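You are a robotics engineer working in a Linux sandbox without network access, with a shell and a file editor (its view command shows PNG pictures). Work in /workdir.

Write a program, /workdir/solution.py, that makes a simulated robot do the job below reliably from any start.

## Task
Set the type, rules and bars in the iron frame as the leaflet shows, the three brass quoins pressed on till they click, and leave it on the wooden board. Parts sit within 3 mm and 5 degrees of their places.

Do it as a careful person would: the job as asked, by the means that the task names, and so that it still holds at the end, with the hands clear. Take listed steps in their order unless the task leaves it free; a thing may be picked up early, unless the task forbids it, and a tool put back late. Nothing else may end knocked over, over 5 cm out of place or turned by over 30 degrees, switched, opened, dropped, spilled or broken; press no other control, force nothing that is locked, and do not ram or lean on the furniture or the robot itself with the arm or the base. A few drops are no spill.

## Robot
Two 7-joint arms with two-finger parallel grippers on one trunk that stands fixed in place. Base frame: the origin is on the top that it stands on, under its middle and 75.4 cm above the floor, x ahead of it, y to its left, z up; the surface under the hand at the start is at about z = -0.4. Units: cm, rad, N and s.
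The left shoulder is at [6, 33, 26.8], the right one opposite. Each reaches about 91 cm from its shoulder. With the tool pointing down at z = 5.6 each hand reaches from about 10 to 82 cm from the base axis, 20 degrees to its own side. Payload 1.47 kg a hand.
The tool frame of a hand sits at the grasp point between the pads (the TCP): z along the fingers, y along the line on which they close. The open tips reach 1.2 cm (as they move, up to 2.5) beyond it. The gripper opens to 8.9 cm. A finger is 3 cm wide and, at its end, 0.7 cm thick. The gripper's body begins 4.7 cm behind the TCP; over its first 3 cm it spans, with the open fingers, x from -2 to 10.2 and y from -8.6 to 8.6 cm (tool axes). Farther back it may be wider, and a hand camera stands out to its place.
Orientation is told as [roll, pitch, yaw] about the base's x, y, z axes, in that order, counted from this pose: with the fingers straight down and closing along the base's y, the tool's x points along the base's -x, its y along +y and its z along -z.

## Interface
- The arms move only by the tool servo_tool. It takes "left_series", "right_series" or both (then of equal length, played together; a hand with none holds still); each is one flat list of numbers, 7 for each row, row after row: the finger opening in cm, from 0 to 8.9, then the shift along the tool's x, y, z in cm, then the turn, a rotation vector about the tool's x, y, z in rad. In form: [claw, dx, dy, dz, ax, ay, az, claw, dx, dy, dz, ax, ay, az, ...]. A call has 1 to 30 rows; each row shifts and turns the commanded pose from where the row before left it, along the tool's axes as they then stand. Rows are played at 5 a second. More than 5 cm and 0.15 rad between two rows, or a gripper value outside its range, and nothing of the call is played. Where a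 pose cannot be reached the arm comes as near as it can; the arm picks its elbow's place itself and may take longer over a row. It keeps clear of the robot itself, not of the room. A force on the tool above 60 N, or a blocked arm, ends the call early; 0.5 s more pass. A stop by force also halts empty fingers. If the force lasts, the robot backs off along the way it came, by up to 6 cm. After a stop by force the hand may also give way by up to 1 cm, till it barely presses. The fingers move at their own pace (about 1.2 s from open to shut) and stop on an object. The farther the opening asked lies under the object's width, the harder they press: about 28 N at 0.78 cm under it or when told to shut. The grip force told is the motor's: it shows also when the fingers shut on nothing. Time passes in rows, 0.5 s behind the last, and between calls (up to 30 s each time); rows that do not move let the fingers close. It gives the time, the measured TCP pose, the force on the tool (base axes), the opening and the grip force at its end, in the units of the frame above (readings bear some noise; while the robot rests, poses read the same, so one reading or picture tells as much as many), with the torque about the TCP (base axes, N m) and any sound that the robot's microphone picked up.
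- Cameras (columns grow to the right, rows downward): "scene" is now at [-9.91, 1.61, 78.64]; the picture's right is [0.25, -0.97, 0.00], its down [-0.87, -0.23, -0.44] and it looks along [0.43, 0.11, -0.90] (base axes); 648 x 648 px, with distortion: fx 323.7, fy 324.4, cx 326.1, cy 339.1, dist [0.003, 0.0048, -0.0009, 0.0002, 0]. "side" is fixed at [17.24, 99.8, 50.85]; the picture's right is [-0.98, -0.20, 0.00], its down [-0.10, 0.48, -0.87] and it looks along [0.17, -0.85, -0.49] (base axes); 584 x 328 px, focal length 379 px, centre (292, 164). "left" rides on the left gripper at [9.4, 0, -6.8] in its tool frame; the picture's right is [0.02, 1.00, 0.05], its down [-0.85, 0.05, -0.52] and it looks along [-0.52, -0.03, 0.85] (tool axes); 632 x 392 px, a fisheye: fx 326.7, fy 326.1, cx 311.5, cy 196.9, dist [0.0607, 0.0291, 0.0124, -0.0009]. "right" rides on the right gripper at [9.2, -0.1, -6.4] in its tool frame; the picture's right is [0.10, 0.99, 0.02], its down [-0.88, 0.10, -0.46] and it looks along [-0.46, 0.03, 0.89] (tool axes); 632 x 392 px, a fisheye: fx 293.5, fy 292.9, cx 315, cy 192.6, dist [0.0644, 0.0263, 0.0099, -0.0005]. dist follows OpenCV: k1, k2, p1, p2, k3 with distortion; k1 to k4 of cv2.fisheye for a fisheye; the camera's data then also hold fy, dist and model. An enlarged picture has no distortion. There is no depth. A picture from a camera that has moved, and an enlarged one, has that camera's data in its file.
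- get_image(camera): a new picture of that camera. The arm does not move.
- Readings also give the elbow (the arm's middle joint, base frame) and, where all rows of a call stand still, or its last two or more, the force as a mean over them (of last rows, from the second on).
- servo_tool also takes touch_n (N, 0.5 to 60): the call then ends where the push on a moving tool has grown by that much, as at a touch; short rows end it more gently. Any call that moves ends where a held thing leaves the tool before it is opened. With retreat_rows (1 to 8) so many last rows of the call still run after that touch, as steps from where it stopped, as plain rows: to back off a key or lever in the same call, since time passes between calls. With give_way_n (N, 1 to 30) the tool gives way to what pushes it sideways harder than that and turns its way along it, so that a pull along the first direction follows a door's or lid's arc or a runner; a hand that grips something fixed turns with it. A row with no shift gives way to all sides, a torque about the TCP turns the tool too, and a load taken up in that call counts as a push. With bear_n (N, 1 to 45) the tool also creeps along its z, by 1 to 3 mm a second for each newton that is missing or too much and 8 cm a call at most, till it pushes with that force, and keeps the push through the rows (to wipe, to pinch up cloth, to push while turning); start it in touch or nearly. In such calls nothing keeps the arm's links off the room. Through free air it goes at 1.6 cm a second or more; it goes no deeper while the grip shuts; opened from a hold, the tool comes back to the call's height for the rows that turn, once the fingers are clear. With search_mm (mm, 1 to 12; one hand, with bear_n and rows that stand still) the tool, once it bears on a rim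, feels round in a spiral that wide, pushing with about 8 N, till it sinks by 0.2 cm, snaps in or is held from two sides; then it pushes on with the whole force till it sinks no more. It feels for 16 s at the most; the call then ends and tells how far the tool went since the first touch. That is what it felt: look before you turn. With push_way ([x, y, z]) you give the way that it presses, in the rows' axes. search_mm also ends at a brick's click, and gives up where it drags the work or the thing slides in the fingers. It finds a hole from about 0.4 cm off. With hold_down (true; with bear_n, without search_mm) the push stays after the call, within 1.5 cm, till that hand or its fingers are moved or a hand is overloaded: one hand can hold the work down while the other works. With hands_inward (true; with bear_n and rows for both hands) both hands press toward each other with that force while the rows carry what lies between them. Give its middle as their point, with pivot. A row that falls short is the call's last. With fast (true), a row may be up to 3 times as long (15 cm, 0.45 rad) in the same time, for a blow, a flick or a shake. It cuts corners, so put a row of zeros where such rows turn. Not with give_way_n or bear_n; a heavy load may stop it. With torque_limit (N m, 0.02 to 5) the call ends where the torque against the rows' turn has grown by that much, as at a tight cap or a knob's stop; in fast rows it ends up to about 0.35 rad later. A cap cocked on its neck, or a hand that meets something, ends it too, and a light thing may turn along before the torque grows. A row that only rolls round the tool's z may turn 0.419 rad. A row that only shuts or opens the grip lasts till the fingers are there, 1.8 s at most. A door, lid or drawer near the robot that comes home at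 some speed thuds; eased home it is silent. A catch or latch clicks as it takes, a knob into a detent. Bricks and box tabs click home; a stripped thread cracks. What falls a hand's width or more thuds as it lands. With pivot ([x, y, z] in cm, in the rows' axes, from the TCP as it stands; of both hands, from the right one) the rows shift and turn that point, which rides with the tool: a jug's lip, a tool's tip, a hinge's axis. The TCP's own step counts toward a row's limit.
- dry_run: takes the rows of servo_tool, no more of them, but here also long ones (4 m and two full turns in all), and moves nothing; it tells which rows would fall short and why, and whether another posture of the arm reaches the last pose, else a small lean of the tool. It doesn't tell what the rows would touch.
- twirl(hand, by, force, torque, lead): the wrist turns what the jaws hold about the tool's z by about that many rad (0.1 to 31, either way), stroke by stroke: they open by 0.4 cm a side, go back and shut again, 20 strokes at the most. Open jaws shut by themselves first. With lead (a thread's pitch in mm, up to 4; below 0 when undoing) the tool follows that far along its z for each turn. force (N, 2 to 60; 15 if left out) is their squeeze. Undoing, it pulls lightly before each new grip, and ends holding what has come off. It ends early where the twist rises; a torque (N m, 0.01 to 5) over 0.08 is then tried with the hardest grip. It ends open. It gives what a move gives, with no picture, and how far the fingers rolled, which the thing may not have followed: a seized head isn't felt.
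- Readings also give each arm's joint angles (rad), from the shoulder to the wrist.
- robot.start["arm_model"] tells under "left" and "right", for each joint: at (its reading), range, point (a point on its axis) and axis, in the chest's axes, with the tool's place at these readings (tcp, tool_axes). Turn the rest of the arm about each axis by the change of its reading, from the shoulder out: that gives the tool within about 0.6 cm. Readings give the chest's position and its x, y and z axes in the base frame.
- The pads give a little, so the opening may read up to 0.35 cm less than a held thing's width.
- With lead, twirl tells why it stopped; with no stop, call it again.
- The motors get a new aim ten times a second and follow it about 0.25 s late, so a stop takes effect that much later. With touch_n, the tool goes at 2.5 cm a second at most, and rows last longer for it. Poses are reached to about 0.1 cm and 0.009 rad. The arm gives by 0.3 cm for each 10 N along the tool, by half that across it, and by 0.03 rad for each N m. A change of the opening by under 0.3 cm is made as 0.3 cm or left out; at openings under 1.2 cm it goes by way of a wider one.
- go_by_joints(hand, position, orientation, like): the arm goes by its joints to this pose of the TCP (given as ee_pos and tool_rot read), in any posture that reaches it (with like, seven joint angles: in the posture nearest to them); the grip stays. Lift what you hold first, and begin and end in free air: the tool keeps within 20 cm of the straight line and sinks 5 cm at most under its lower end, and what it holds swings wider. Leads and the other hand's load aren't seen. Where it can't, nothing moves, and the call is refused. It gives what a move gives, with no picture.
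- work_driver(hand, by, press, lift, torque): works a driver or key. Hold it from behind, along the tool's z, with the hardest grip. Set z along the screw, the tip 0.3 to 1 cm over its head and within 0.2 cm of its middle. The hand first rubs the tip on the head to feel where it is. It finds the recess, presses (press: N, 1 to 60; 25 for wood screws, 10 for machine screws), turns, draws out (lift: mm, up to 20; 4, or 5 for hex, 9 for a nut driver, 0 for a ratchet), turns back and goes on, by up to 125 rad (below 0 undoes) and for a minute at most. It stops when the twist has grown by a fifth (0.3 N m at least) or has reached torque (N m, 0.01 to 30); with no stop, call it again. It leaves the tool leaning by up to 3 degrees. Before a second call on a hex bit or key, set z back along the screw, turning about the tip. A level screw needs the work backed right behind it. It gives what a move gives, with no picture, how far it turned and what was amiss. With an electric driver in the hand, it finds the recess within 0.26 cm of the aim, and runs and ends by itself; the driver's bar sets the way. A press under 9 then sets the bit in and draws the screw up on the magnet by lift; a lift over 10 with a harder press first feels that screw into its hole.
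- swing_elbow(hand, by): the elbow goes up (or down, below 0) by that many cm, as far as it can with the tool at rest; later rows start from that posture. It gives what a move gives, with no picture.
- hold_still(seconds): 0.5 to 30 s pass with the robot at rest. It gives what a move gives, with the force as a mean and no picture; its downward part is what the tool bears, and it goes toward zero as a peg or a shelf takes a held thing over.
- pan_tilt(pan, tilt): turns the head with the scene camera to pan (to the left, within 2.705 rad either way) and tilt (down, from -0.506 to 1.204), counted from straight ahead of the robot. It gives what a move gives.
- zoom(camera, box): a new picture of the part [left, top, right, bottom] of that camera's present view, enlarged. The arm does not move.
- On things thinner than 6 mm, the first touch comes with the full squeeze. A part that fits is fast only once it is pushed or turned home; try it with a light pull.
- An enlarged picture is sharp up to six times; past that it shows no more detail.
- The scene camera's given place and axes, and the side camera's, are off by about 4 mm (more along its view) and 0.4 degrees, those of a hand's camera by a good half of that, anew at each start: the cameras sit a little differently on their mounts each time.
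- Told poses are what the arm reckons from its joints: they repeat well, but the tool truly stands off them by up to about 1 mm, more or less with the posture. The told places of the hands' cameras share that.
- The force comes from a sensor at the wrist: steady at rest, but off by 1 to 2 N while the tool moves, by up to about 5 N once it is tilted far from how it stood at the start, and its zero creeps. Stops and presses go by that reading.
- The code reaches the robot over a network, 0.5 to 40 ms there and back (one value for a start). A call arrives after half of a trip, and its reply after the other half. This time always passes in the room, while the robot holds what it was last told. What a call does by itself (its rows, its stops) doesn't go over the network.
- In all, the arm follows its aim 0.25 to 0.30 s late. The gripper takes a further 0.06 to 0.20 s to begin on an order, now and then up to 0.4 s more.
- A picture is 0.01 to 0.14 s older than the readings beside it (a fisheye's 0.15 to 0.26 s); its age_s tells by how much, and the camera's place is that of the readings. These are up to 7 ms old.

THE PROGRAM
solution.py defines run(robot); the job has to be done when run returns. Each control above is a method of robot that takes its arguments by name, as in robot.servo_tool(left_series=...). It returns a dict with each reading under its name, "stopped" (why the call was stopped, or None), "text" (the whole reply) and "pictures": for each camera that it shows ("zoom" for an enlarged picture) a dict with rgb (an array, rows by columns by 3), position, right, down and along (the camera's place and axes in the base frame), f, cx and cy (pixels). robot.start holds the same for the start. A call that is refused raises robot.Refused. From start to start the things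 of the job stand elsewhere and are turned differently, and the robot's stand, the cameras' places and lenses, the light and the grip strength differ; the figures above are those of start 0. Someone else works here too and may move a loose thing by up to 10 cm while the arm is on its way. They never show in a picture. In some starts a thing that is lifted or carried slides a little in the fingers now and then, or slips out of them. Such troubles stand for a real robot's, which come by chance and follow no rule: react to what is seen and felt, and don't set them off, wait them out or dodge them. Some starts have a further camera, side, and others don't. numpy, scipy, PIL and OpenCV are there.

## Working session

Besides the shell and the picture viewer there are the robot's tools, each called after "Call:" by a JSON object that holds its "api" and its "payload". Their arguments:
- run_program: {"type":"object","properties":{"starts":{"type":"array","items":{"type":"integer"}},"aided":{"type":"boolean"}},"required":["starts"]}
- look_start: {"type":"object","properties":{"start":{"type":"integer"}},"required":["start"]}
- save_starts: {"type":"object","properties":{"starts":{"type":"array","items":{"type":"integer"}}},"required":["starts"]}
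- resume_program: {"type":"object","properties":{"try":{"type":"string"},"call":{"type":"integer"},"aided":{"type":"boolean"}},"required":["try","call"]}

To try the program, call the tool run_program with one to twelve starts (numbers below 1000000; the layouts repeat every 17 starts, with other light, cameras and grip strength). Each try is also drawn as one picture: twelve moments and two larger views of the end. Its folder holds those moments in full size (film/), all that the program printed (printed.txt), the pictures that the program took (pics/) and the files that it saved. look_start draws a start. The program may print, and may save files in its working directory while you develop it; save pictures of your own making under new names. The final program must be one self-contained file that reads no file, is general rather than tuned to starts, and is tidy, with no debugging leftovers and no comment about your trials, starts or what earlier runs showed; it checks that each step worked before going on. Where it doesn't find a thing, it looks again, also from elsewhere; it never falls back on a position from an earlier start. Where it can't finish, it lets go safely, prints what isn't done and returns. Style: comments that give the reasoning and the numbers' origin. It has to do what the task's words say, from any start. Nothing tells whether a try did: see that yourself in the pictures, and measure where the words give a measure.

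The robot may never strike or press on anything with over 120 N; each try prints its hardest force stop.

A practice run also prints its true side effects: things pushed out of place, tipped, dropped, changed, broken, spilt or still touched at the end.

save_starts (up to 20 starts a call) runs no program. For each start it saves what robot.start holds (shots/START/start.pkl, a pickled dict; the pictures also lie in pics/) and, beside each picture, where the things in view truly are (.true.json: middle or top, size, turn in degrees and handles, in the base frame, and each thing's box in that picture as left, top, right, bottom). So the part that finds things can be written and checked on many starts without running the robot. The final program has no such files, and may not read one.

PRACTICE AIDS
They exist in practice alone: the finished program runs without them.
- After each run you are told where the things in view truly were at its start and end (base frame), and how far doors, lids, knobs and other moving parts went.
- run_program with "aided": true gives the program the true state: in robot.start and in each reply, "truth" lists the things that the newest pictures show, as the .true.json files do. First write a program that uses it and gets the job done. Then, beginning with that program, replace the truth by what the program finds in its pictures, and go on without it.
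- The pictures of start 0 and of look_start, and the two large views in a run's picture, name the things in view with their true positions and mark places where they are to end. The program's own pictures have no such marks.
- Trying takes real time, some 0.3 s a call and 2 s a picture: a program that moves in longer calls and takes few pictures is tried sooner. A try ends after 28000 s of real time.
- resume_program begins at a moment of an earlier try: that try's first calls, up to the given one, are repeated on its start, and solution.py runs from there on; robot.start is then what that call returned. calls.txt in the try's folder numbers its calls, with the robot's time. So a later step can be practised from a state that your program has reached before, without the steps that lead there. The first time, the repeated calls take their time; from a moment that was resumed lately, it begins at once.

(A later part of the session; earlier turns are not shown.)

```bash
cd /workdir && cat src/c_vision.py
```

```text
# ---------------------------------------------------------------- seeing
# Pictures are kept as logarithms, so that neither exposure nor colour cast
# changes the step across an edge.

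EDGE_STEP = 0.035       # the slope per pixel that counts as half an edge
# Weights of red, green and blue that make a step from wood to ink about as large as that.
# The letters are glossy: darker than the wood as a rule, but greyer or brighter where they glare.
INK = {"dark": np.float32([[-.42, -.16, .06], [-1, 0, .8], [-.4, 0, .6]]).T,
       "red": np.float32([[.9, -1.5, .6]]).T}

SURE, LIKELY = 0.64, 0.5        # scores for finding a thing anew, and again where it was expected


class View:
    """A picture with its camera's geometry; `blocks` are solids known to be in the way."""

    def __init__(self, picture, blocks=()):
        self.picture, self.blocks = picture, list(blocks)
        self.log = np.log(cv2.GaussianBlur(np.float32(picture["rgb"]), (0, 0), 0.7) + 20)
        self.correct(np.zeros(6))

    def correct(self, error):
        """Allow for the camera's error on its mount: a shift and a turn, in its own axes."""
        axes = np.array([self.picture[k] for k in ("right", "down", "along")], float).T
        self.eye = np.array(self.picture["position"], float) + axes @ error[:3]
        self.axes = axes @ turn(error[3:])

    def project(self, points):
        return to_pixels(self.picture, (points - self.eye) @ self.axes)

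    def covers(self, points, margin=3):
        pixels = self.project(points)
        limit = np.array(self.log.shape[1::-1]) - 1 - margin
        return ((pixels > margin) & (pixels < limit)).all(-1)

    def sees(self, points, blocks=()):
        seen = self.covers(points)
        for block in [*self.blocks, *blocks]:
            seen &= ~block.hides(self.eye, points)
        return seen

    def sample(self, pixels):
        return cv2.remap(self.log, np.float32(pixels), None, cv2.INTER_LINEAR,
                         borderMode=cv2.BORDER_REPLICATE)

    def colours(self, points):
        return self.sample(self.project(points)[None])[0]

    def scale(self, point):
        """Pixels per cm at that point."""
        return self.picture["f"] / np.linalg.norm(point - self.eye)


def to_pixels(camera, points):
    """Project points given in the camera's axes; enlarged pictures have no distortion."""
    flat = points[..., :2] / np.maximum(points[..., 2:], 1e-3)
    if camera.get("model") == "fisheye":
        radius = np.maximum(np.linalg.norm(flat, axis=-1, keepdims=True), 1e-9)
        angle = np.arctan(radius)
        flat = flat * angle * np.polyval([*camera["dist"][::-1], 1], angle ** 2) / radius
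    focal = (camera["f"], camera.get("fy", camera["f"]))
    return flat * focal + (camera["cx"] - 0.5, camera["cy"] - 0.5)


class Plan:
    """A square of a view, redrawn as seen from straight above at the height of `middle`."""
    CELL = 0.125

    def __init__(self, view, middle, half):
        self.view, self.middle = view, np.array(middle, float)
        self.n = fft.next_fast_len(int(2 * half / self.CELL))
        steps = (np.arange(self.n) - self.n // 2) * self.CELL
        self.grid = self.middle + np.stack([*np.meshgrid(steps, steps), np.zeros((self.n,) * 2)], -1)
        image = cv2.GaussianBlur(view.sample(view.project(self.grid)), (0, 0), 0.6)
        dx, dy = (cv2.Sobel(image, -1, a, 1 - a, scale=1 / 8) for a in (1, 0))
        self.slope = (dx + 1j * dy) * view.covers(self.grid)[..., None]
        self.spectra = {}

    def spectrum(self, ink):
        """Edge directions as complex numbers; doubled in angle where their sign is unknown."""
        if ink not in self.spectra:
            if ink:
                slope = self.slope @ INK[ink][:, :2].mean(1)
                field = slope / np.hypot(abs(slope), 1.5 * EDGE_STEP)
            else:
                power = (abs(self.slope) ** 2).mean(-1)
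                nearby = cv2.blur(power, (5, 5))
                field = (self.slope ** 2).mean(-1) / (np.maximum(power, 1.5 * nearby)
                                                      + (0.7 * EDGE_STEP) ** 2)
            self.spectra[ink] = fft.fft2(np.complex64(field))
        return self.spectra[ink]

    def match(self, shape, pose):
        """How well the shape's upper edges fit, for every shift of the pose across the plan."""
        eye = self.view.eye
        points, ways, marked = shape.edges(pose, eye)
        upper = (points[:, 2] > self.middle[2] - 0.6) & (abs(ways[:, 2]) < 0.5)
        points, ways, marked = points[upper], ways[upper], marked[upper]
        points = eye + (points - eye) * (self.middle[2] - eye[2]) / (points[:, 2:] - eye[2])
        cells = np.rint((points - self.middle)[:, :2] / self.CELL).astype(int) % self.n
        inward = 1j * (ways[:, 0] + 1j * ways[:, 1])
        total = 0
        for ink, chosen, values in ((None, ~marked, inward ** 2), (shape.ink, marked, inward)):
            if chosen.any():
                stencil = np.zeros((self.n, self.n), np.complex64)
                np.add.at(stencil, (cells[chosen, 1], cells[chosen, 0]), values[chosen])
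                total = total + self.spectrum(ink) * fft.fft2(stencil).conj()
        return fft.ifft2(total).real / len(points)


def resting(shape, axes, x, y, level):
    """The pose with these axes in which the shape's middle is over x, y and it lies on `level`."""
    box = shape.box(make_pose(axes=axes))
    return make_pose((x - box.middle[0], y - box.middle[1], level - box.foot), axes)


def guesses(view, shape, spot, reach, plans, lie=np.eye(3), yaws=None, most=4):
    """Likely poses of a shape within `reach` of `spot`, which is on the surface that bears it."""
    box = shape.box(resting(shape, lie, *spot))
    radius = np.linalg.norm((box.corners() - box.middle)[:, :2], axis=1).max()
    key = (round(box.top, 2), 3 * np.ceil(radius / 3))
    if key not in plans:
        plans[key] = Plan(view, (spot[0], spot[1], key[0]), reach + key[1] + 0.3)
    plan = plans[key]
    if yaws is None:
        # Steps in which the shape's farthest point moves by 3 mm.
        period = shape.period if lie[2, 2] > 0.9 else 2 * PI
        yaws = np.linspace(0, period, max(1, int(period * radius / 0.3)), endpoint=False)
    poses = [resting(shape, turn(Z * yaw) @ lie, *spot) for yaw in yaws]
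    best, which = np.full((plan.n, plan.n), -1, np.float32), np.zeros((plan.n, plan.n), int)
    for k, pose in enumerate(poses):
        score = plan.match(shape, pose)
        which[score > best] = k
        best = np.maximum(best, score)
    inside = abs(plan.grid - plan.middle).max(-1) <= reach
    peaks = np.argwhere((best == cv2.dilate(best, np.ones((7, 7)))) & (best > 0.3) & inside)
    peaks = sorted(map(tuple, peaks), key=lambda cell: -best[cell])[:most]
    return [shifted(poses[which[cell]], plan.grid[cell] - plan.middle) for cell in peaks]


def trace(view, shape, pose, reach, blocks=()):
    """Look across each visible edge point for the edge in the picture, up to `reach` pixels off.

    Gives the points, their normals in the picture, the offsets found (pixels), how
    sure each edge is (0 to 1), which are marked, and the share of the shape in sight.
    """
    points, ways, marked = shape.edges(pose, view.eye)
    seen = view.sees(points, blocks)
    if seen.sum() < 12:
        return None
    points, ways, marked = points[seen], ways[seen], marked[seen]
    pixels = view.project(points)
    along = unit(view.project(points + 0.01 * ways) - pixels)
    across = np.c_[along[:, 1], -along[:, 0]]
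    offsets = np.arange(-np.ceil(2 * reach) - 3, np.ceil(2 * reach) + 4) / 2
    line = pixels[:, None] + offsets[:, None] * across[:, None]
    before, middle, after = (view.sample(line + k * along[:, None]) for k in (-1.5, 0, 1.5))
    profile = (before + middle + after) / 3
    slope, askew = (profile[:, 4:] - profile[:, :-4]) / 2, (after - before)[:, 2:-2] / 3
    strength = (np.linalg.norm(slope, axis=-1) - np.linalg.norm(askew, axis=-1)) / 3 ** 0.5
    if marked.any():
        ink = INK[shape.ink]
        strength[marked] = (slope[marked] @ ink - abs(askew[marked] @ ink)).max(-1)
    strength /= EDGE_STEP
    left, here, right, offsets = strength[:, :-2], strength[:, 1:-1], strength[:, 2:], offsets[3:-3]
    crest = np.where((here >= left) & (here > right), np.maximum(here, 0), 0)
    pick = np.arange(len(points)), (crest ** 0.5 * np.exp(-(offsets / reach) ** 2)).argmax(1)
    bend = np.minimum(left + right - 2 * here, -1e-6)[pick]
    found = offsets[pick[1]] + np.clip(0.25 * (left - right)[pick] / bend, -0.25, 0.25)
    sure = crest[pick] ** 2 / (crest[pick] ** 2 + 0.5)
    return points, across, found, sure, marked, seen.mean()


def pixel_slopes(view, points, across):
    """How many pixels each point moves across its edge per cm along the base's axes."""
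    pixels = view.project(points)
    return np.stack([((view.project(points + 0.01 * way) - pixels) * across).sum(1) / 0.01
                     for way in (X, Y, Z)], 1)


# The motions that a fit may use, each a shift and a turn.
ANY_WAY = np.eye(6)
FLAT, ANY_HEIGHT = ANY_WAY[[0, 1, 5]], ANY_WAY[[0, 1, 2, 5]]


def refine(views, shape, pose, free=FLAT, blocks=(), reaches=(.22, .15, .1, .08)):
    """Draw the pose onto the edges in the views by the motions listed in `free`."""
    if not shape.period:
        spin = np.r_[0, 0, 0, pose[:3, 2]]
        free = free - np.outer(free @ spin, spin)
    for reach in reaches:
        middle = shape.box(pose).middle
        normal, wanted = 1e-1 * np.eye(len(free)), np.zeros(len(free))
        for view in views:
            pixels = max(1.3, reach * view.scale(middle))
            traced = trace(view, shape, pose, pixels, blocks)
            if traced:
                points, across, found, sure, marked, _ = traced
                slopes = pixel_slopes(view, points, across)
                slopes = np.c_[slopes, np.cross(points - middle, slopes)] @ free.T
                weights = sure * (1 + marked) / (1 + (1.5 * found / pixels) ** 2)
                normal += slopes.T @ (slopes * weights[:, None])
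                wanted += slopes.T @ (found * weights)
        step = np.linalg.solve(normal, wanted) @ free
        pose = make_pose(middle + step[:3], turn(step[3:])) @ shifted(pose, -middle)
    return pose


def right_colour(view, shape, pose, blocks):
    """Whether the faces in sight have roughly the colour of the shape's stuff."""
    if shape.period:
        box = Box(pose, shape.size * (-.5, -.5, 0), (*shape.size[:2] / 2, min(shape.size[2], BODY)))
        pairs = np.array(list(itertools.product(np.linspace(-.8, .8, 6), repeat=2)))
        spots = np.zeros((0, 3))
        for axis, sign in itertools.product(range(3), (-1, 1)):
            face = box.middle + (np.insert(pairs, axis, sign, 1) * box.half) @ box.axes.T
            spots = np.r_[spots, face[unit(view.eye - face) @ box.axes[:, axis] * sign > 0.2]]
    else:
        spots = apply(pose, list(itertools.product((-.4, 0, .4), (-.4, 0, .4), (.8, 1.6, 2.4, 3))))
    spots = spots[view.sees(spots, blocks)]
    if shape.stuff == "iron" or len(spots) < 5:
        return True
    red, green, blue = view.colours(spots).T
    # Iron and paper are grey, give or take 0.1 of colour cast; wood and brass are well beyond that.
    if shape.stuff == "hardwood":
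        return np.percentile(red - green, 70) > 0.09
    return np.percentile(red - blue, 85) > 0.2


def judge(view, shape, pose, blocks=()):
    """From 0 to 1: how well the view bears out the shape at that pose."""
    reach = max(1.3, 0.08 * view.scale(pose[:3, 3]))
    traced = trace(view, shape, pose, reach, blocks)
    if not traced or not right_colour(view, shape, pose, blocks):
        return 0.0
    points, _, found, sure, marked, in_sight = traced
    support = sure / (1 + (found / reach) ** 4)
    overall = np.mean([support[group].mean() for group in (marked, ~marked) if group.sum() > 5])
    # A thing that fits along its sides but lacks an end is a piece of something else.
    local = apply(inverse(pose), points)[:, :2] / shape.size[:2]
    side = np.c_[local, -local].argmax(1)
    weakest = min(support[side == k].mean() for k in range(4) if (side == k).sum() > 2)
    return (0.75 * overall + 0.25 * weakest) * min(1.0, 0.6 + 0.7 * in_sight)


def in_sight(view, shape, pose, blocks=()):
    """The share of the shape's edges that the view would show."""
    return view.sees(shape.edges(pose, view.eye)[0], blocks).mean()


def best(fits):
    """Of (thing, score) pairs, the one with the highest score."""
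    return max(fits, key=lambda fit: fit[1], default=(None, 0.0))


def relocate(view, shape, pose, reach, blocks=(), free=FLAT, possible=lambda pose: True):
    """The best possible fit, and its score, within `reach` and a few degrees of a known pose."""
    box = shape.box(pose)
    spot = (*box.middle[:2], box.foot)
    yaws = np.arange(-3, 4) * 0.25 / box.half.max() if shape.period else [0]
    starts = [pose] + guesses(view, shape, spot, reach, {}, pose[:3, :3], yaws, most=3)
    fits = [refine([view], shape, start, free, blocks) for start in starts]
    return best((fit, judge(view, shape, fit, blocks)) for fit in fits if possible(fit))


def find_height(view, shape, pose, blocks=()):
    """Like relocate, for a camera that may be off by some 2 cm in any direction."""
    return best(relocate(view, shape, shifted(pose, Z * rise), 3, blocks, ANY_HEIGHT)
                for rise in np.linspace(-2.1, 2.1, 15))


def likeness(view, kind, pose, blocks):
    """The correlation between a letter's inked area and the colours on the block's top."""
    width, outlines = TYPE[kind]
    spots = list(itertools.product(np.linspace(-.47, .47, 20) * width, np.linspace(-2, 2, 28)))
    inked = sum(np.array([cv2.pointPolygonTest(np.float32(outline), spot, False) > 0
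                          for spot in spots]) for outline in outlines) % 2
    points = apply(pose, np.c_[spots, np.full(len(spots), (BODY + TYPE_HIGH) / 2)])
    seen = view.sees(points, blocks)
    if seen.sum() < 50:
        return 0.0
    colours, inked = view.colours(points[seen]) @ INK[SHAPES[kind].ink], inked[seen]
    return max(unit((colours - colours.mean(0)).T) @ unit(inked - inked.mean()))


def read_letter(view, pose, blocks):
    """Which letter stands there, and which way round: all of them are tried on the block."""
    readings = []
    for kind in TYPE:
        shape = SHAPES[kind]
        for yaw in np.arange(0, shape.period - 1, PI):
            fit = refine([view], shape, pose @ flat_pose(0, 0, 0, yaw), FLAT, blocks)
            score = judge(view, shape, fit, blocks) + 2 * likeness(view, kind, fit, blocks)
            readings.append(((kind, fit), score))
    return best(readings)[0]


def calibrate(views, pose):
    """Fit a hand camera's mounting error and the frame's pose together; gives both.

    The views look from different sides, so an error of the mount moves the frame
    differently in each.  The frame's height has to be known, by touch.
    """
    error = np.zeros(6)
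    prior = np.r_[0, 0, 0, [0.25 ** -2] * 3, [0.005 ** -2] * 3]    # told: some 2.5 mm, 0.25 degrees
    for reach in (.6, .45, .3, .2, .15, .1, .1):
        normal, wanted = np.diag(prior + 1e-3), -prior * np.r_[0, 0, 0, error]
        for view in views:
            view.correct(error)
            pixels = max(1.5, reach * view.scale(pose[:3, 3]))
            points, across, found, sure, _, _ = trace(view, SHAPES["frame"], pose, pixels)
            slopes = pixel_slopes(view, points, across)
            slopes = np.c_[slopes[:, :2], np.cross(points - pose[:3, 3], slopes)[:, 2],
                           -slopes @ view.axes, -np.cross(points - view.eye, slopes) @ view.axes]
            # The points of one picture share the arm's error, so ten count as one.
            weights = 0.1 * sure / (1 + (2 * found / pixels) ** 2)
            normal += slopes.T @ (slopes * weights[:, None])
            wanted += slopes.T @ (found * weights)
        step = np.linalg.solve(normal, wanted)
        pose = flat_pose(*(pose[:2, 3] + step[:2]), pose[2, 3], yaw_of(pose) + step[2])
        error += step[3:]
    return error, pose
```

```bash
cd /workdir && cat src/d_arm.py
```

```text
# ---------------------------------------------------------------- the arms

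WIDE = 8.9
DOWN = np.diag([-1.0, 1.0, -1.0])       # the tool's axes at zero roll, pitch and yaw
SHOULDERS = {"left": np.array([6.0, 33.0]), "right": np.array([6.0, -33.0])}
# A finger is a plate with a rib on its back that starts a little above the tip.
FINGER_HALF, PLATE, RIB_HALF, RIB, RIB_START = 1.5, 0.68, 0.8, 1.25, 0.78


def tip_reach(opening):
    """How far the tips stand beyond the TCP: they swing on 5.47 cm links, from 1.2 to 2.5."""
    return 2.5 - 5.47 + np.sqrt(5.47 ** 2 - (opening / 2 - 0.9) ** 2)


def tool_axes(heading, lean=0.0):
    """Fingers down at this yaw; a lean above 0 raises the camera's side of the hand."""
    return turn(Z * heading) @ DOWN @ turn(Y * lean)


def heading_of(pose):
    return np.arctan2(-pose[0, 1], pose[1, 1])


def finger_boxes(pose, opening, closed=None, grow=0.0):
    """The room that the fingers take between the openings `closed` and `opening`."""
    closed = opening if closed is None else closed
    inner, outer, tip = closed / 2 - grow, opening / 2 + grow, tip_reach(closed) + grow
    return [Box(pose, (-half - grow, side * inner, tip - 4.5),
                (half + grow, side * (outer + thick), tip - start))
            for half, thick, start in ((FINGER_HALF, PLATE, 0), (RIB_HALF, RIB, RIB_START))
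            for side in (-1, 1)]


def palm_boxes(pose, opening):
    """The fingers' linkages, the gripper's body and the camera."""
    knuckle = tip_reach(opening) - 4.0
    links = [Box(pose, (-1.4, side * (opening / 2 - 0.2), -9),
                 (1.4, side * (opening / 2 + out), knuckle - back))
             for out, back in ((1.8, 0), (4.2, 1.2)) for side in (-1, 1)]
    return links + [Box(pose, (-3.8, -5.2, -18), (3.2, 5.2, -4.7)),
                    Box(pose, (7.6, -2, -9.5), (11, 2, -5.6))]


class Arm:
    """One arm.  `aim` follows the pose that the robot was last told, from which rows count."""

    def __init__(self, robot, name):
        self.robot, self.name, self.shoulder = robot, name, SHOULDERS[name]
        self.side = np.sign(self.shoulder[1])
        self.reply = robot.start
        self.aim, self.claw, self.clicks = self.pose, WIDE, 0
        model = robot.start["arm_model"][name]
        self.wrist_sense = -np.sign(np.dot(model["axis"][6], np.array(model["tool_axes"])[2]))
        self.lens = robot.start["pictures"][name]
        axes = np.array([self.lens[k] for k in ("right", "down", "along")]).T
        self.mount = inverse(self.pose) @ make_pose(self.lens["position"], axes)
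        self.camera_error = np.zeros(6)
        self.level = None       # the board's height as this arm feels it
        self.fixtures = []      # tall things to keep clear of on the way

    @property
    def pose(self):
        axes = Rotation.from_euler("xyz", self.reply[self.name + "_tool_rot"]).as_matrix()
        return make_pose(self.reply[self.name + "_ee_pos"], axes @ DOWN)

    @property
    def opening(self):
        return self.reply[self.name + "_grip_width"]

    @property
    def force(self):
        return np.array(self.reply[self.name + "_wrist_force"])

    def rows(self, goals, claw, step, spin):
        rows, start = [], self.aim
        for goal, length in zip(goals, np.broadcast_to(step, len(goals))):
            shift = goal[:3, 3] - start[:3, 3]
            twist = Rotation.from_matrix(start[:3, :3].T @ goal[:3, :3]).as_rotvec()
            n = int(np.ceil(max(np.linalg.norm(shift) / length, np.linalg.norm(twist) / spin, 0.1)))
            for k in range(n):
                axes = start[:3, :3] @ turn(twist * k / n)
                rows.append([claw, *(shift @ axes / n), *(twist / n)])
            start = goal
        return rows

    def series(self, rows):
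        return {self.name + "_series": [float(value) for row in rows for value in row]}

    def play(self, rows, **options):
        """Play the rows, listening for a catch to take; False if something stopped them."""
        for k in range(0, len(rows), 30):
            self.reply = self.robot.servo_tool(**self.series(rows[k:k + 30]), **options)
            self.clicks += bool(re.search("heard:.*(snap|click)", self.reply["text"]))
            if self.reply["stopped"]:
                return False
        return True

    def move(self, *goals, claw=None, step=4.0, rest=0, **options):
        """Go through the poses in straight lines, `step` cm a row; True if the tool got there."""
        self.claw = self.claw if claw is None else float(np.clip(claw, 0, WIDE))
        rows = self.rows(goals, self.claw, step, 0.145) + [[self.claw] + [0] * 6] * rest
        goal = goals[-1] if goals else self.aim
        played = self.play(rows, **options)
        miss = inverse(goal) @ self.pose
        twist = Rotation.from_matrix(miss[:3, :3]).as_rotvec()
        if not played or np.linalg.norm(miss[:3, 3]) > 0.4 or np.linalg.norm(twist) > 0.04:
            self.aim = self.pose
            return False
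        # Each arrival is off by a chance half millimetre; only a lasting offset is taken over.
        self.aim = goal @ make_pose(0.3 * miss[:3, 3], turn(0.3 * twist)) if goals else goal
        return True

    def rise(self, by, **options):
        return self.move(shifted(self.aim, Z * by), step=1.2, **options)

    def press(self, most):
        """From a touch, bear down ever harder till it clicks or the force is reached; then ease off.

        Under load the arm gives outward, by about 1 cm to 25 N, so each step also
        yields to the sideways force.  A step adds 8 N at the most.
        """
        start, zero, clicks = self.aim, self.force, self.clicks
        for _ in range(20):
            goal = shifted(self.aim, (*(self.force - zero)[:2] / 25, -0.24))
            if not self.play(self.rows([goal], self.claw, 0.2, 1)):
                self.aim = self.pose
                return
            self.aim = goal
            if self.clicks > clicks or (self.force - zero)[2] > most or self.pose[2, 3] < start[2, 3] - 0.7:
                break
        self.move(start, step=0.6)

    def grip(self, opening):
        self.move(claw=opening, rest=1)

    def holds(self, width):
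        # The pads give, so the opening reads up to 0.35 cm short.
        return -0.45 < self.opening - width < 0.2

    def polar(self, pose):
        """Bearing and distance from the shoulder, and the wrist's winding from 0 to 2 pi.

        The last joint's two ends both lie where the camera is on the shoulder's side.
        """
        x, y = pose[:2, 3] - self.shoulder
        bearing = np.arctan2(y, x)
        return np.array([bearing, np.hypot(x, y), (heading_of(pose) - bearing) % (2 * PI)])

    def effort(self, *poses):
        """A price for visiting the poses: for reach, for turning and for nearing the wrist's ends."""
        _, radii, windings = np.transpose([self.polar(pose) for pose in (self.aim, *poses)])
        return (radii[1] / 10 + 0.15 * abs(np.diff(windings)).sum()
                + 4 * np.maximum(abs(windings[1:] - PI) - 2.7, 0).sum())

    def turning_spot(self, position):
        """The nearest place at which the hand can turn right round.

        The camera sweeps 11 cm about the tool, 6 cm above the TCP, and the arm's
        own base leaves it room from some 24 cm off the shoulder's axis.
        """
        steps = np.mgrid[-25:26, -25:26, :1].reshape(3, -1).T
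        spots = position + steps
        free = np.linalg.norm(spots[:, :2] - self.shoulder, axis=1) > 24
        free &= (steps[:, 0] >= 0) | (spots[:, 0] > self.shoulder[0])
        for box in self.fixtures:
            free &= box.distance(spots + 6 * Z) > 12.5
        return spots[np.argmin(np.linalg.norm(steps, axis=1) + 99 * ~free)]

    def route(self, goal, height):
        """Poses up to `height`, round the arm's base and down, turning the way the wrist allows."""
        up, over = (shifted(pose, Z * max(0, height - pose[2, 3])) for pose in (self.aim, goal))
        start, end = self.polar(up), self.polar(over)
        wrist = PI + self.wrist_sense * self.reply[self.name + "_joint angles"][6]
        start[2] = wrist + wrap(start[2] - wrist)
        if abs(start[2] + wrap(end[2] - start[2]) - PI) < PI + 0.15:
            end[2] = start[2] + wrap(end[2] - start[2])
        tilts = [turn(-Z * heading_of(pose)) @ pose[:3, :3] for pose in (up, over)]
        twist = Rotation.from_matrix(tilts[0].T @ tilts[1]).as_rotvec()
        swing, _, wind = end - start
        poses = [self.aim, up]
        if mismatch(up, over)[0] > 8 or abs(swing + wind) > 0.3:
            n = int(np.ceil(max(abs(swing), abs(swing + wind), 0.1) / 0.42))
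            for share in np.linspace(0, 1, n + 1):
                bearing, radius, winding = start + (end - start) * share
                x, y = self.shoulder + radius * np.array([np.cos(bearing), np.sin(bearing)])
                spot = np.array([x, y, np.interp(share, (0, 1), (up[2, 3], over[2, 3]))])
                axes = turn(Z * (bearing + winding)) @ tilts[0] @ turn(twist * share)
                poses.append(make_pose(self.turning_spot(spot), axes))
        poses += [over, goal]
        return [pose for last, pose in zip(poses, poses[1:]) if sum(mismatch(last, pose)) > 1e-3]

    def travel(self, goal, height, claw=None, step=4.0):
        # Two rows of rest, because a picture is up to a quarter second older than the readings.
        return self.move(*self.route(goal, height), claw=claw, step=step, rest=2)

    def can_follow(self, goals, claw):
        try:
            reply = self.robot.dry_run(**self.series(self.rows(goals, claw, 99, 9)))
        except self.robot.Refused:
            return False
        return "fall short" not in reply["text"]

    def park(self, bearing=0.7):
        """Stand off to the arm's own side, in a plain posture with the elbow up."""
        x, y = self.shoulder + 32 * np.array([np.cos(bearing), self.side * np.sin(bearing)])
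        goal = make_pose((x, y, 26), tool_axes(self.side * (bearing + PI / 2)))
        if np.linalg.norm(goal - self.pose) < 0.5:
            return
        if not (self.can_follow(self.route(goal, 14), self.claw) and self.travel(goal, 14)):
            self.move(shifted(self.aim, Z * max(0, 18 - self.aim[2, 3])))
            try:
                self.reply = self.robot.go_by_joints(
                    hand=self.name, position=[float(x), float(y), 26.0],
                    orientation=[0.0, 0.0, float(heading_of(goal))],
                    like=[-bearing, -0.4, 0, 2.4, 0, 1.1, -PI / 2])
            except self.robot.Refused:
                pass
            self.aim = self.pose

    def outline(self):
        return finger_boxes(self.pose, self.opening, grow=0.12) + palm_boxes(self.pose, self.opening)

    def look(self, box=None):
        """A view from the hand's camera; with `box`, that part of it enlarged."""
        if box is None:
            picture = self.robot.get_image(camera=self.name)["pictures"][self.name]
        else:
            picture = self.robot.zoom(camera=self.name, box=box)["pictures"]["zoom"]
        view = View(picture, self.outline())
        view.correct(self.camera_error)
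        return view
```

```bash
cd /workdir && cat src/e_bench.py
```

```text
# ---------------------------------------------------------------- what lies where

class Trouble(Exception):
    """A step did not work; the message says what was seen or felt."""


class Part:
    """A part, with its pose in the base frame or, once it is set, in the frame's axes."""

    def __init__(self, kind, pose):
        self.kind, self.shape, self.pose = kind, SHAPES[kind], pose

    def box(self, grow=0.0):
        return self.shape.box(self.pose, grow)


def leaflet():
    """The parts at their places in the frame, in the order of the leaflet's steps 2 to 10."""
    places, down = [], 0.0

    def put(kind, right, down, yaw=0.0):
        places.append(Part(kind, flat_pose(CORNER[0] + right, CORNER[1] - down, BED, yaw)))

    for line in ("rule", "star,N,E,P,O,star", "rule", "O,I,D,U,T,S", "rule"):
        right = 0.0
        for kind in line.split(","):
            width, depth, _ = SHAPES[kind].size
            put(kind, right + width / 2, down + depth / 2)
            right += width
        down += depth
    half = SHAPES["long bar"].size[1] / 2
    put("long bar", right / 2, down + half)
    put("short bar", right + half, down / 2, PI / 2)
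    return places + [Part("quoin", flat_pose(x, y, BED)) for x, y in PINS]


PLACES = leaflet()


class Bench:
    """Keeps track of the frame, the loose parts and the parts that are set."""

    def __init__(self, robot):
        self.robot = robot
        self.arms = [Arm(robot, name) for name in SHOULDERS]
        self.frame, self.board, self.fixtures = None, None, []
        self.level = 0.5        # the board's top, good to 1 cm until it has been felt
        self.head_error = np.zeros(3)
        self.loose, self.set = [], []

    # -- solids

    def frame_boxes(self):
        x, y, top = np.array(FRAME_SIZE) * (0.5, 0.5, 1)
        walls = [Box(self.frame, (s * x, s * y, 0), (s * a, s * b, top))
                 for a, b in ((-x, y - WALL), (x - WALL, -y)) for s in (-1, 1)]
        return walls + [Box(self.frame, (a - PIN_RADIUS, b - PIN_RADIUS, 0),
                            (a + PIN_RADIUS, b + PIN_RADIUS, BED + PIN_HIGH)) for a, b in PINS]

    def contents(self, frame, grow=0.0):
        return [part.shape.box(frame @ part.pose, grow) for part in self.set]

    def solids(self, near, within, but=None, grow=0.0):
        """The pieces of the frame and the parts, except `but`, that lie around a point."""
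        parts = self.loose + self.set
        boxes = [part.box(grow) for part in self.loose] + self.contents(self.frame, grow)
        boxes = [box for box, part in zip(boxes, parts) if part is not but] + self.frame_boxes()
        return [box for box in boxes if box.distance(near) < within]

    def in_the_way(self, part, pose):
        """What may hide some of a part at that pose from a camera."""
        box = part.shape.box(pose)
        return [other for other in self.solids(box.middle, 12, part, -0.12) if other.gap(box) < 3]

    def in_frame(self, point):
        return (abs(apply(inverse(self.frame), point)[:2]) < abs(CORNER)).all()

    def floors(self, point):
        """The heights over the board at which a thing there may stand."""
        if self.in_frame(point):
            return np.array([BED])
        well_on = (abs(apply(inverse(self.board), point)[:2]) < BOARD_HALF - 2).all()
        return np.array([0] if well_on else [0, -BOARD_THICK])

    def make_way(self, arm):
        for other in self.arms:
            if other is not arm:
                other.park()

    # -- searching; each view comes with the spots in it to search, and how far around them

    def head_views(self):
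        for arm in self.arms:
            arm.park(0.15)      # turned farther out, a shoulder would hide the board from the head
        self.robot.pan_tilt(pan=0.0, tilt=1.15)
        head, views = View(self.robot.get_image(camera="scene")["pictures"]["scene"]), []
        for middle in (0, 38, -38):
            # Enlarged to 56 cm a side, a picture has about ten pixels to the cm.
            corners = head.project(np.array([(x, middle + y, 2) for x in (-3, 53) for y in (-27, 27)]))
            box = np.clip([corners.min(0), corners.max(0)], 0, head.log.shape[1::-1])
            picture = self.robot.zoom(camera="scene", box=box.ravel().tolist())["pictures"]["zoom"]
            views.append((View(picture), [(x, middle + y) for x in (12, 38) for y in (-11, 11)], 13))
        return views

    def hand_views(self):
        """The arms' bases hide what lies behind them, so the hands look back from outside."""
        for bearing in (0.45, -0.35, 1.2, -1.1):
            for arm in self.arms:
                out = turn(Z * arm.side * bearing) @ X
                self.make_way(arm)
                arm.travel(make_pose((*(arm.shoulder + 27 * out[:2]), 26),
                                     tool_axes(arm.side * bearing + PI)), 20, WIDE)
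                rows, columns = arm.lens["rgb"].shape[:2]
                view = arm.look([0.2 * columns, 0.0, 0.8 * columns, 0.6 * rows])
                yield view, [arm.shoulder + (far * out + aside * np.cross(Z, out))[:2]
                             for far in (13, 30) for aside in (-9, 9)], 11

    def find_frame(self, views):
        shape = SHAPES["frame"]
        for view, spots, reach in itertools.chain(views, self.hand_views()):
            starts = [pose @ flat_pose(0, 0, 0, yaw) for spot in spots for yaw in (0, PI)
                      for pose in guesses(view, shape, (*spot, self.level), reach, {}, most=2)]
            pose, score = best(relocate(view, shape, pose, 1, self.contents(pose, 0.1))
                               for pose in starts)
            if score > 0.3:
                pose, score = find_height(view, shape, pose, self.contents(pose, 0.1))
            if score > LIKELY + 0.08:
                return pose
        raise Trouble("the iron frame is nowhere to be seen")

    def missing(self):
        return Counter(p.kind for p in PLACES) - Counter(p.kind for p in self.loose + self.set)

    def has_room(self, part):
        """Whether a part could lie there; what shows behind the board is print on the leaflet."""
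        box = part.box()
        x, y, _ = apply(inverse(self.board), box.middle)
        return (y < 16 or abs(x) > 27) and least_gap([box], self.solids(box.middle, 9, part)) > -0.45

    def discover(self, view, spots, reach):
        """Search a view for upright parts that are not accounted for."""
        found = []
        for spot in spots:
            plans = {}
            for kind in self.missing():
                for pose in guesses(view, SHAPES[kind], (*spot, self.level), reach, plans, most=6):
                    part = Part(kind, pose)
                    if self.has_room(part):
                        blocks = self.in_the_way(part, pose)
                        part.pose = refine([view], part.shape, pose, FLAT, blocks)
                        found.append((judge(view, part.shape, part.pose, blocks), part, blocks))
        # A bar fits on a rule, and the short bar on the long one: the richer shape goes first.
        found.sort(key=lambda f: -f[0] - 0.12 * bool(f[1].shape.ink) - 0.015 * f[1].shape.size[0])
        for score, part, blocks in found:
            if score > SURE and self.has_room(part):
                if part.kind in TYPE:
                    part = Part(*read_letter(view, part.pose, blocks))
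                if part.kind in self.missing():
                    self.loose.append(part)

    def survey(self, views):
        """Find the frame and all loose parts afresh, beginning with these views from the head."""
        seen = self.find_frame(views)
        # The head's camera may be a centimetre off; the frame, as the hands saw it, tells how.
        distance, angle = mismatch(seen, self.frame)
        if distance < 2.5 and angle < 0.04:
            self.head_error = (self.frame - seen)[:3, 3]
        else:
            self.frame = shifted(seen, self.head_error)
        for view, _, _ in views:
            view.eye += self.head_error
        self.loose = []
        for view, spots, reach in itertools.chain(views, self.hand_views()):
            self.discover(view, spots, reach)
            if not self.missing():
                break

    # -- looking closely

    def follow_frame(self, arm, view, blocks=()):
        """Measure the frame anew in a hand's view."""
        shape, pose = SHAPES["frame"], shifted(self.frame, Z * (arm.level - self.frame[2, 3]))
        beside = [part.box(0.1) for part in self.loose if part.box().gap(shape.box(pose)) < 3]
        pose, score = relocate(view, shape, pose, 1.5, [*blocks, *beside, *self.contents(pose, 0.1)])
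        if score < LIKELY:
            raise Trouble("the frame is not where it was")
        self.frame = pose

    def measure(self, arm, view, part, reach=1.3):
        """Measure a loose part anew in a hand's view; False if it is not there."""
        blocks, box = self.in_the_way(part, part.pose), part.box()
        fixed = [other for other in self.contents(self.frame) + self.frame_boxes() if other.gap(box) < 3]
        pose, score = best(relocate(view, part.shape, shifted(part.pose, Z * rise), reach, blocks,
                                    possible=lambda p: least_gap([part.shape.box(p)], fixed) > -0.3)
                           for rise in arm.level + self.floors(box.middle) - box.foot)
        if score > LIKELY:
            part.pose = pose
        return score > LIKELY

    def inspect(self, arm, part):
        """Look at a loose part and what lies round it."""
        view = arm.look()
        if not self.measure(arm, view, part):
            raise Trouble(f"the {part.kind} is not where it was")
        if part.kind in TYPE:
            kind, part.pose = read_letter(view, part.pose, self.in_the_way(part, part.pose))
            if kind != part.kind:
                raise Trouble(f"what was taken for the {part.kind} is the {kind}")
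        for other in self.loose:
            if (other is not part and other.box().gap(part.box()) < 3.5
                    and in_sight(view, other.shape, other.pose) > 0.7):
                self.measure(arm, view, other)

    # -- getting ready

    def calibrate_arm(self, arm):
        """Feel the frame's floor, then look at the frame from four sides to true the camera."""
        shape = SHAPES["frame"]

        def look_from(quarter, height, aside):
            axes = tool_axes(yaw_of(self.frame) + PI / 2 + arm.side * quarter * PI / 2)
            arm.travel(make_pose(self.frame[:3, 3] + axes @ (2.5, aside, -height), axes), 10, WIDE)
            return arm.look()

        self.make_way(arm)
        views = [look_from(0.4, 17, 0)]
        pose, score = find_height(views[0], shape, self.frame)
        if score < LIKELY:
            raise Trouble("the frame is not where it was seen")
        self.frame = pose
        floor = make_pose(apply(pose, (0, 0, BED + tip_reach(2))), arm.aim[:3, :3])
        arm.move(shifted(floor, Z * 3), claw=2, step=2.5)
        if arm.move(shifted(floor, Z), shifted(floor, -1.5 * Z), step=(0.45, 0.12), touch_n=3):
            raise Trouble("the frame's floor was not felt")
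        level = arm.pose[2, 3] - tip_reach(2) - BED
        arm.move(shifted(floor, Z * 5))
        if abs(level - pose[2, 3]) > 1.3:
            raise Trouble("the frame's floor is not at the height at which it was seen")
        self.level = arm.level = self.frame[2, 3] = level
        views += [look_from(*stand) for stand in ((1, 12, 4), (2, 9, -4), (2, 16, 5), (3, 12, 3))]
        if min(in_sight(view, shape, self.frame) for view in views) < 0.2:
            raise Trouble("the hand cannot look at the frame from all sides")
        arm.camera_error, self.frame = calibrate(views, self.frame)
        if min(judge(view, shape, self.frame) for view in views) < LIKELY:
            arm.camera_error = np.zeros(6)
            raise Trouble("the views of the frame do not agree")

    def get_ready(self):
        views = self.head_views()
        self.frame = self.find_frame(views)
        # The frame is laid out 2 cm short of the middle of the 82 x 30 cm board, and the leaflet
        # leans back behind that.  The other fixtures are the head's pole and its foot.
        self.board = self.frame @ flat_pose(0, 2, 0)
        self.fixtures = [
            Box(self.board @ make_pose((0, 16.5, 0), turn(-X * 0.25)), (-27, 0, -2), (27, 9, 32)),
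            Box(np.eye(4), (-9, -3, 7), (7, 3, 30)), Box(np.eye(4), (-7, -5.5, -2), (5.5, 5.5, 9))]
        for arm in self.arms:
            arm.fixtures = self.fixtures
            for tries_left in (2, 1, 0):
                try:
                    self.calibrate_arm(arm)
                    break
                except Trouble:
                    if not tries_left:
                        raise
                    views = self.head_views()
                    self.frame = self.find_frame(views)
        self.board[2, 3] = self.level
        self.survey(views)
```

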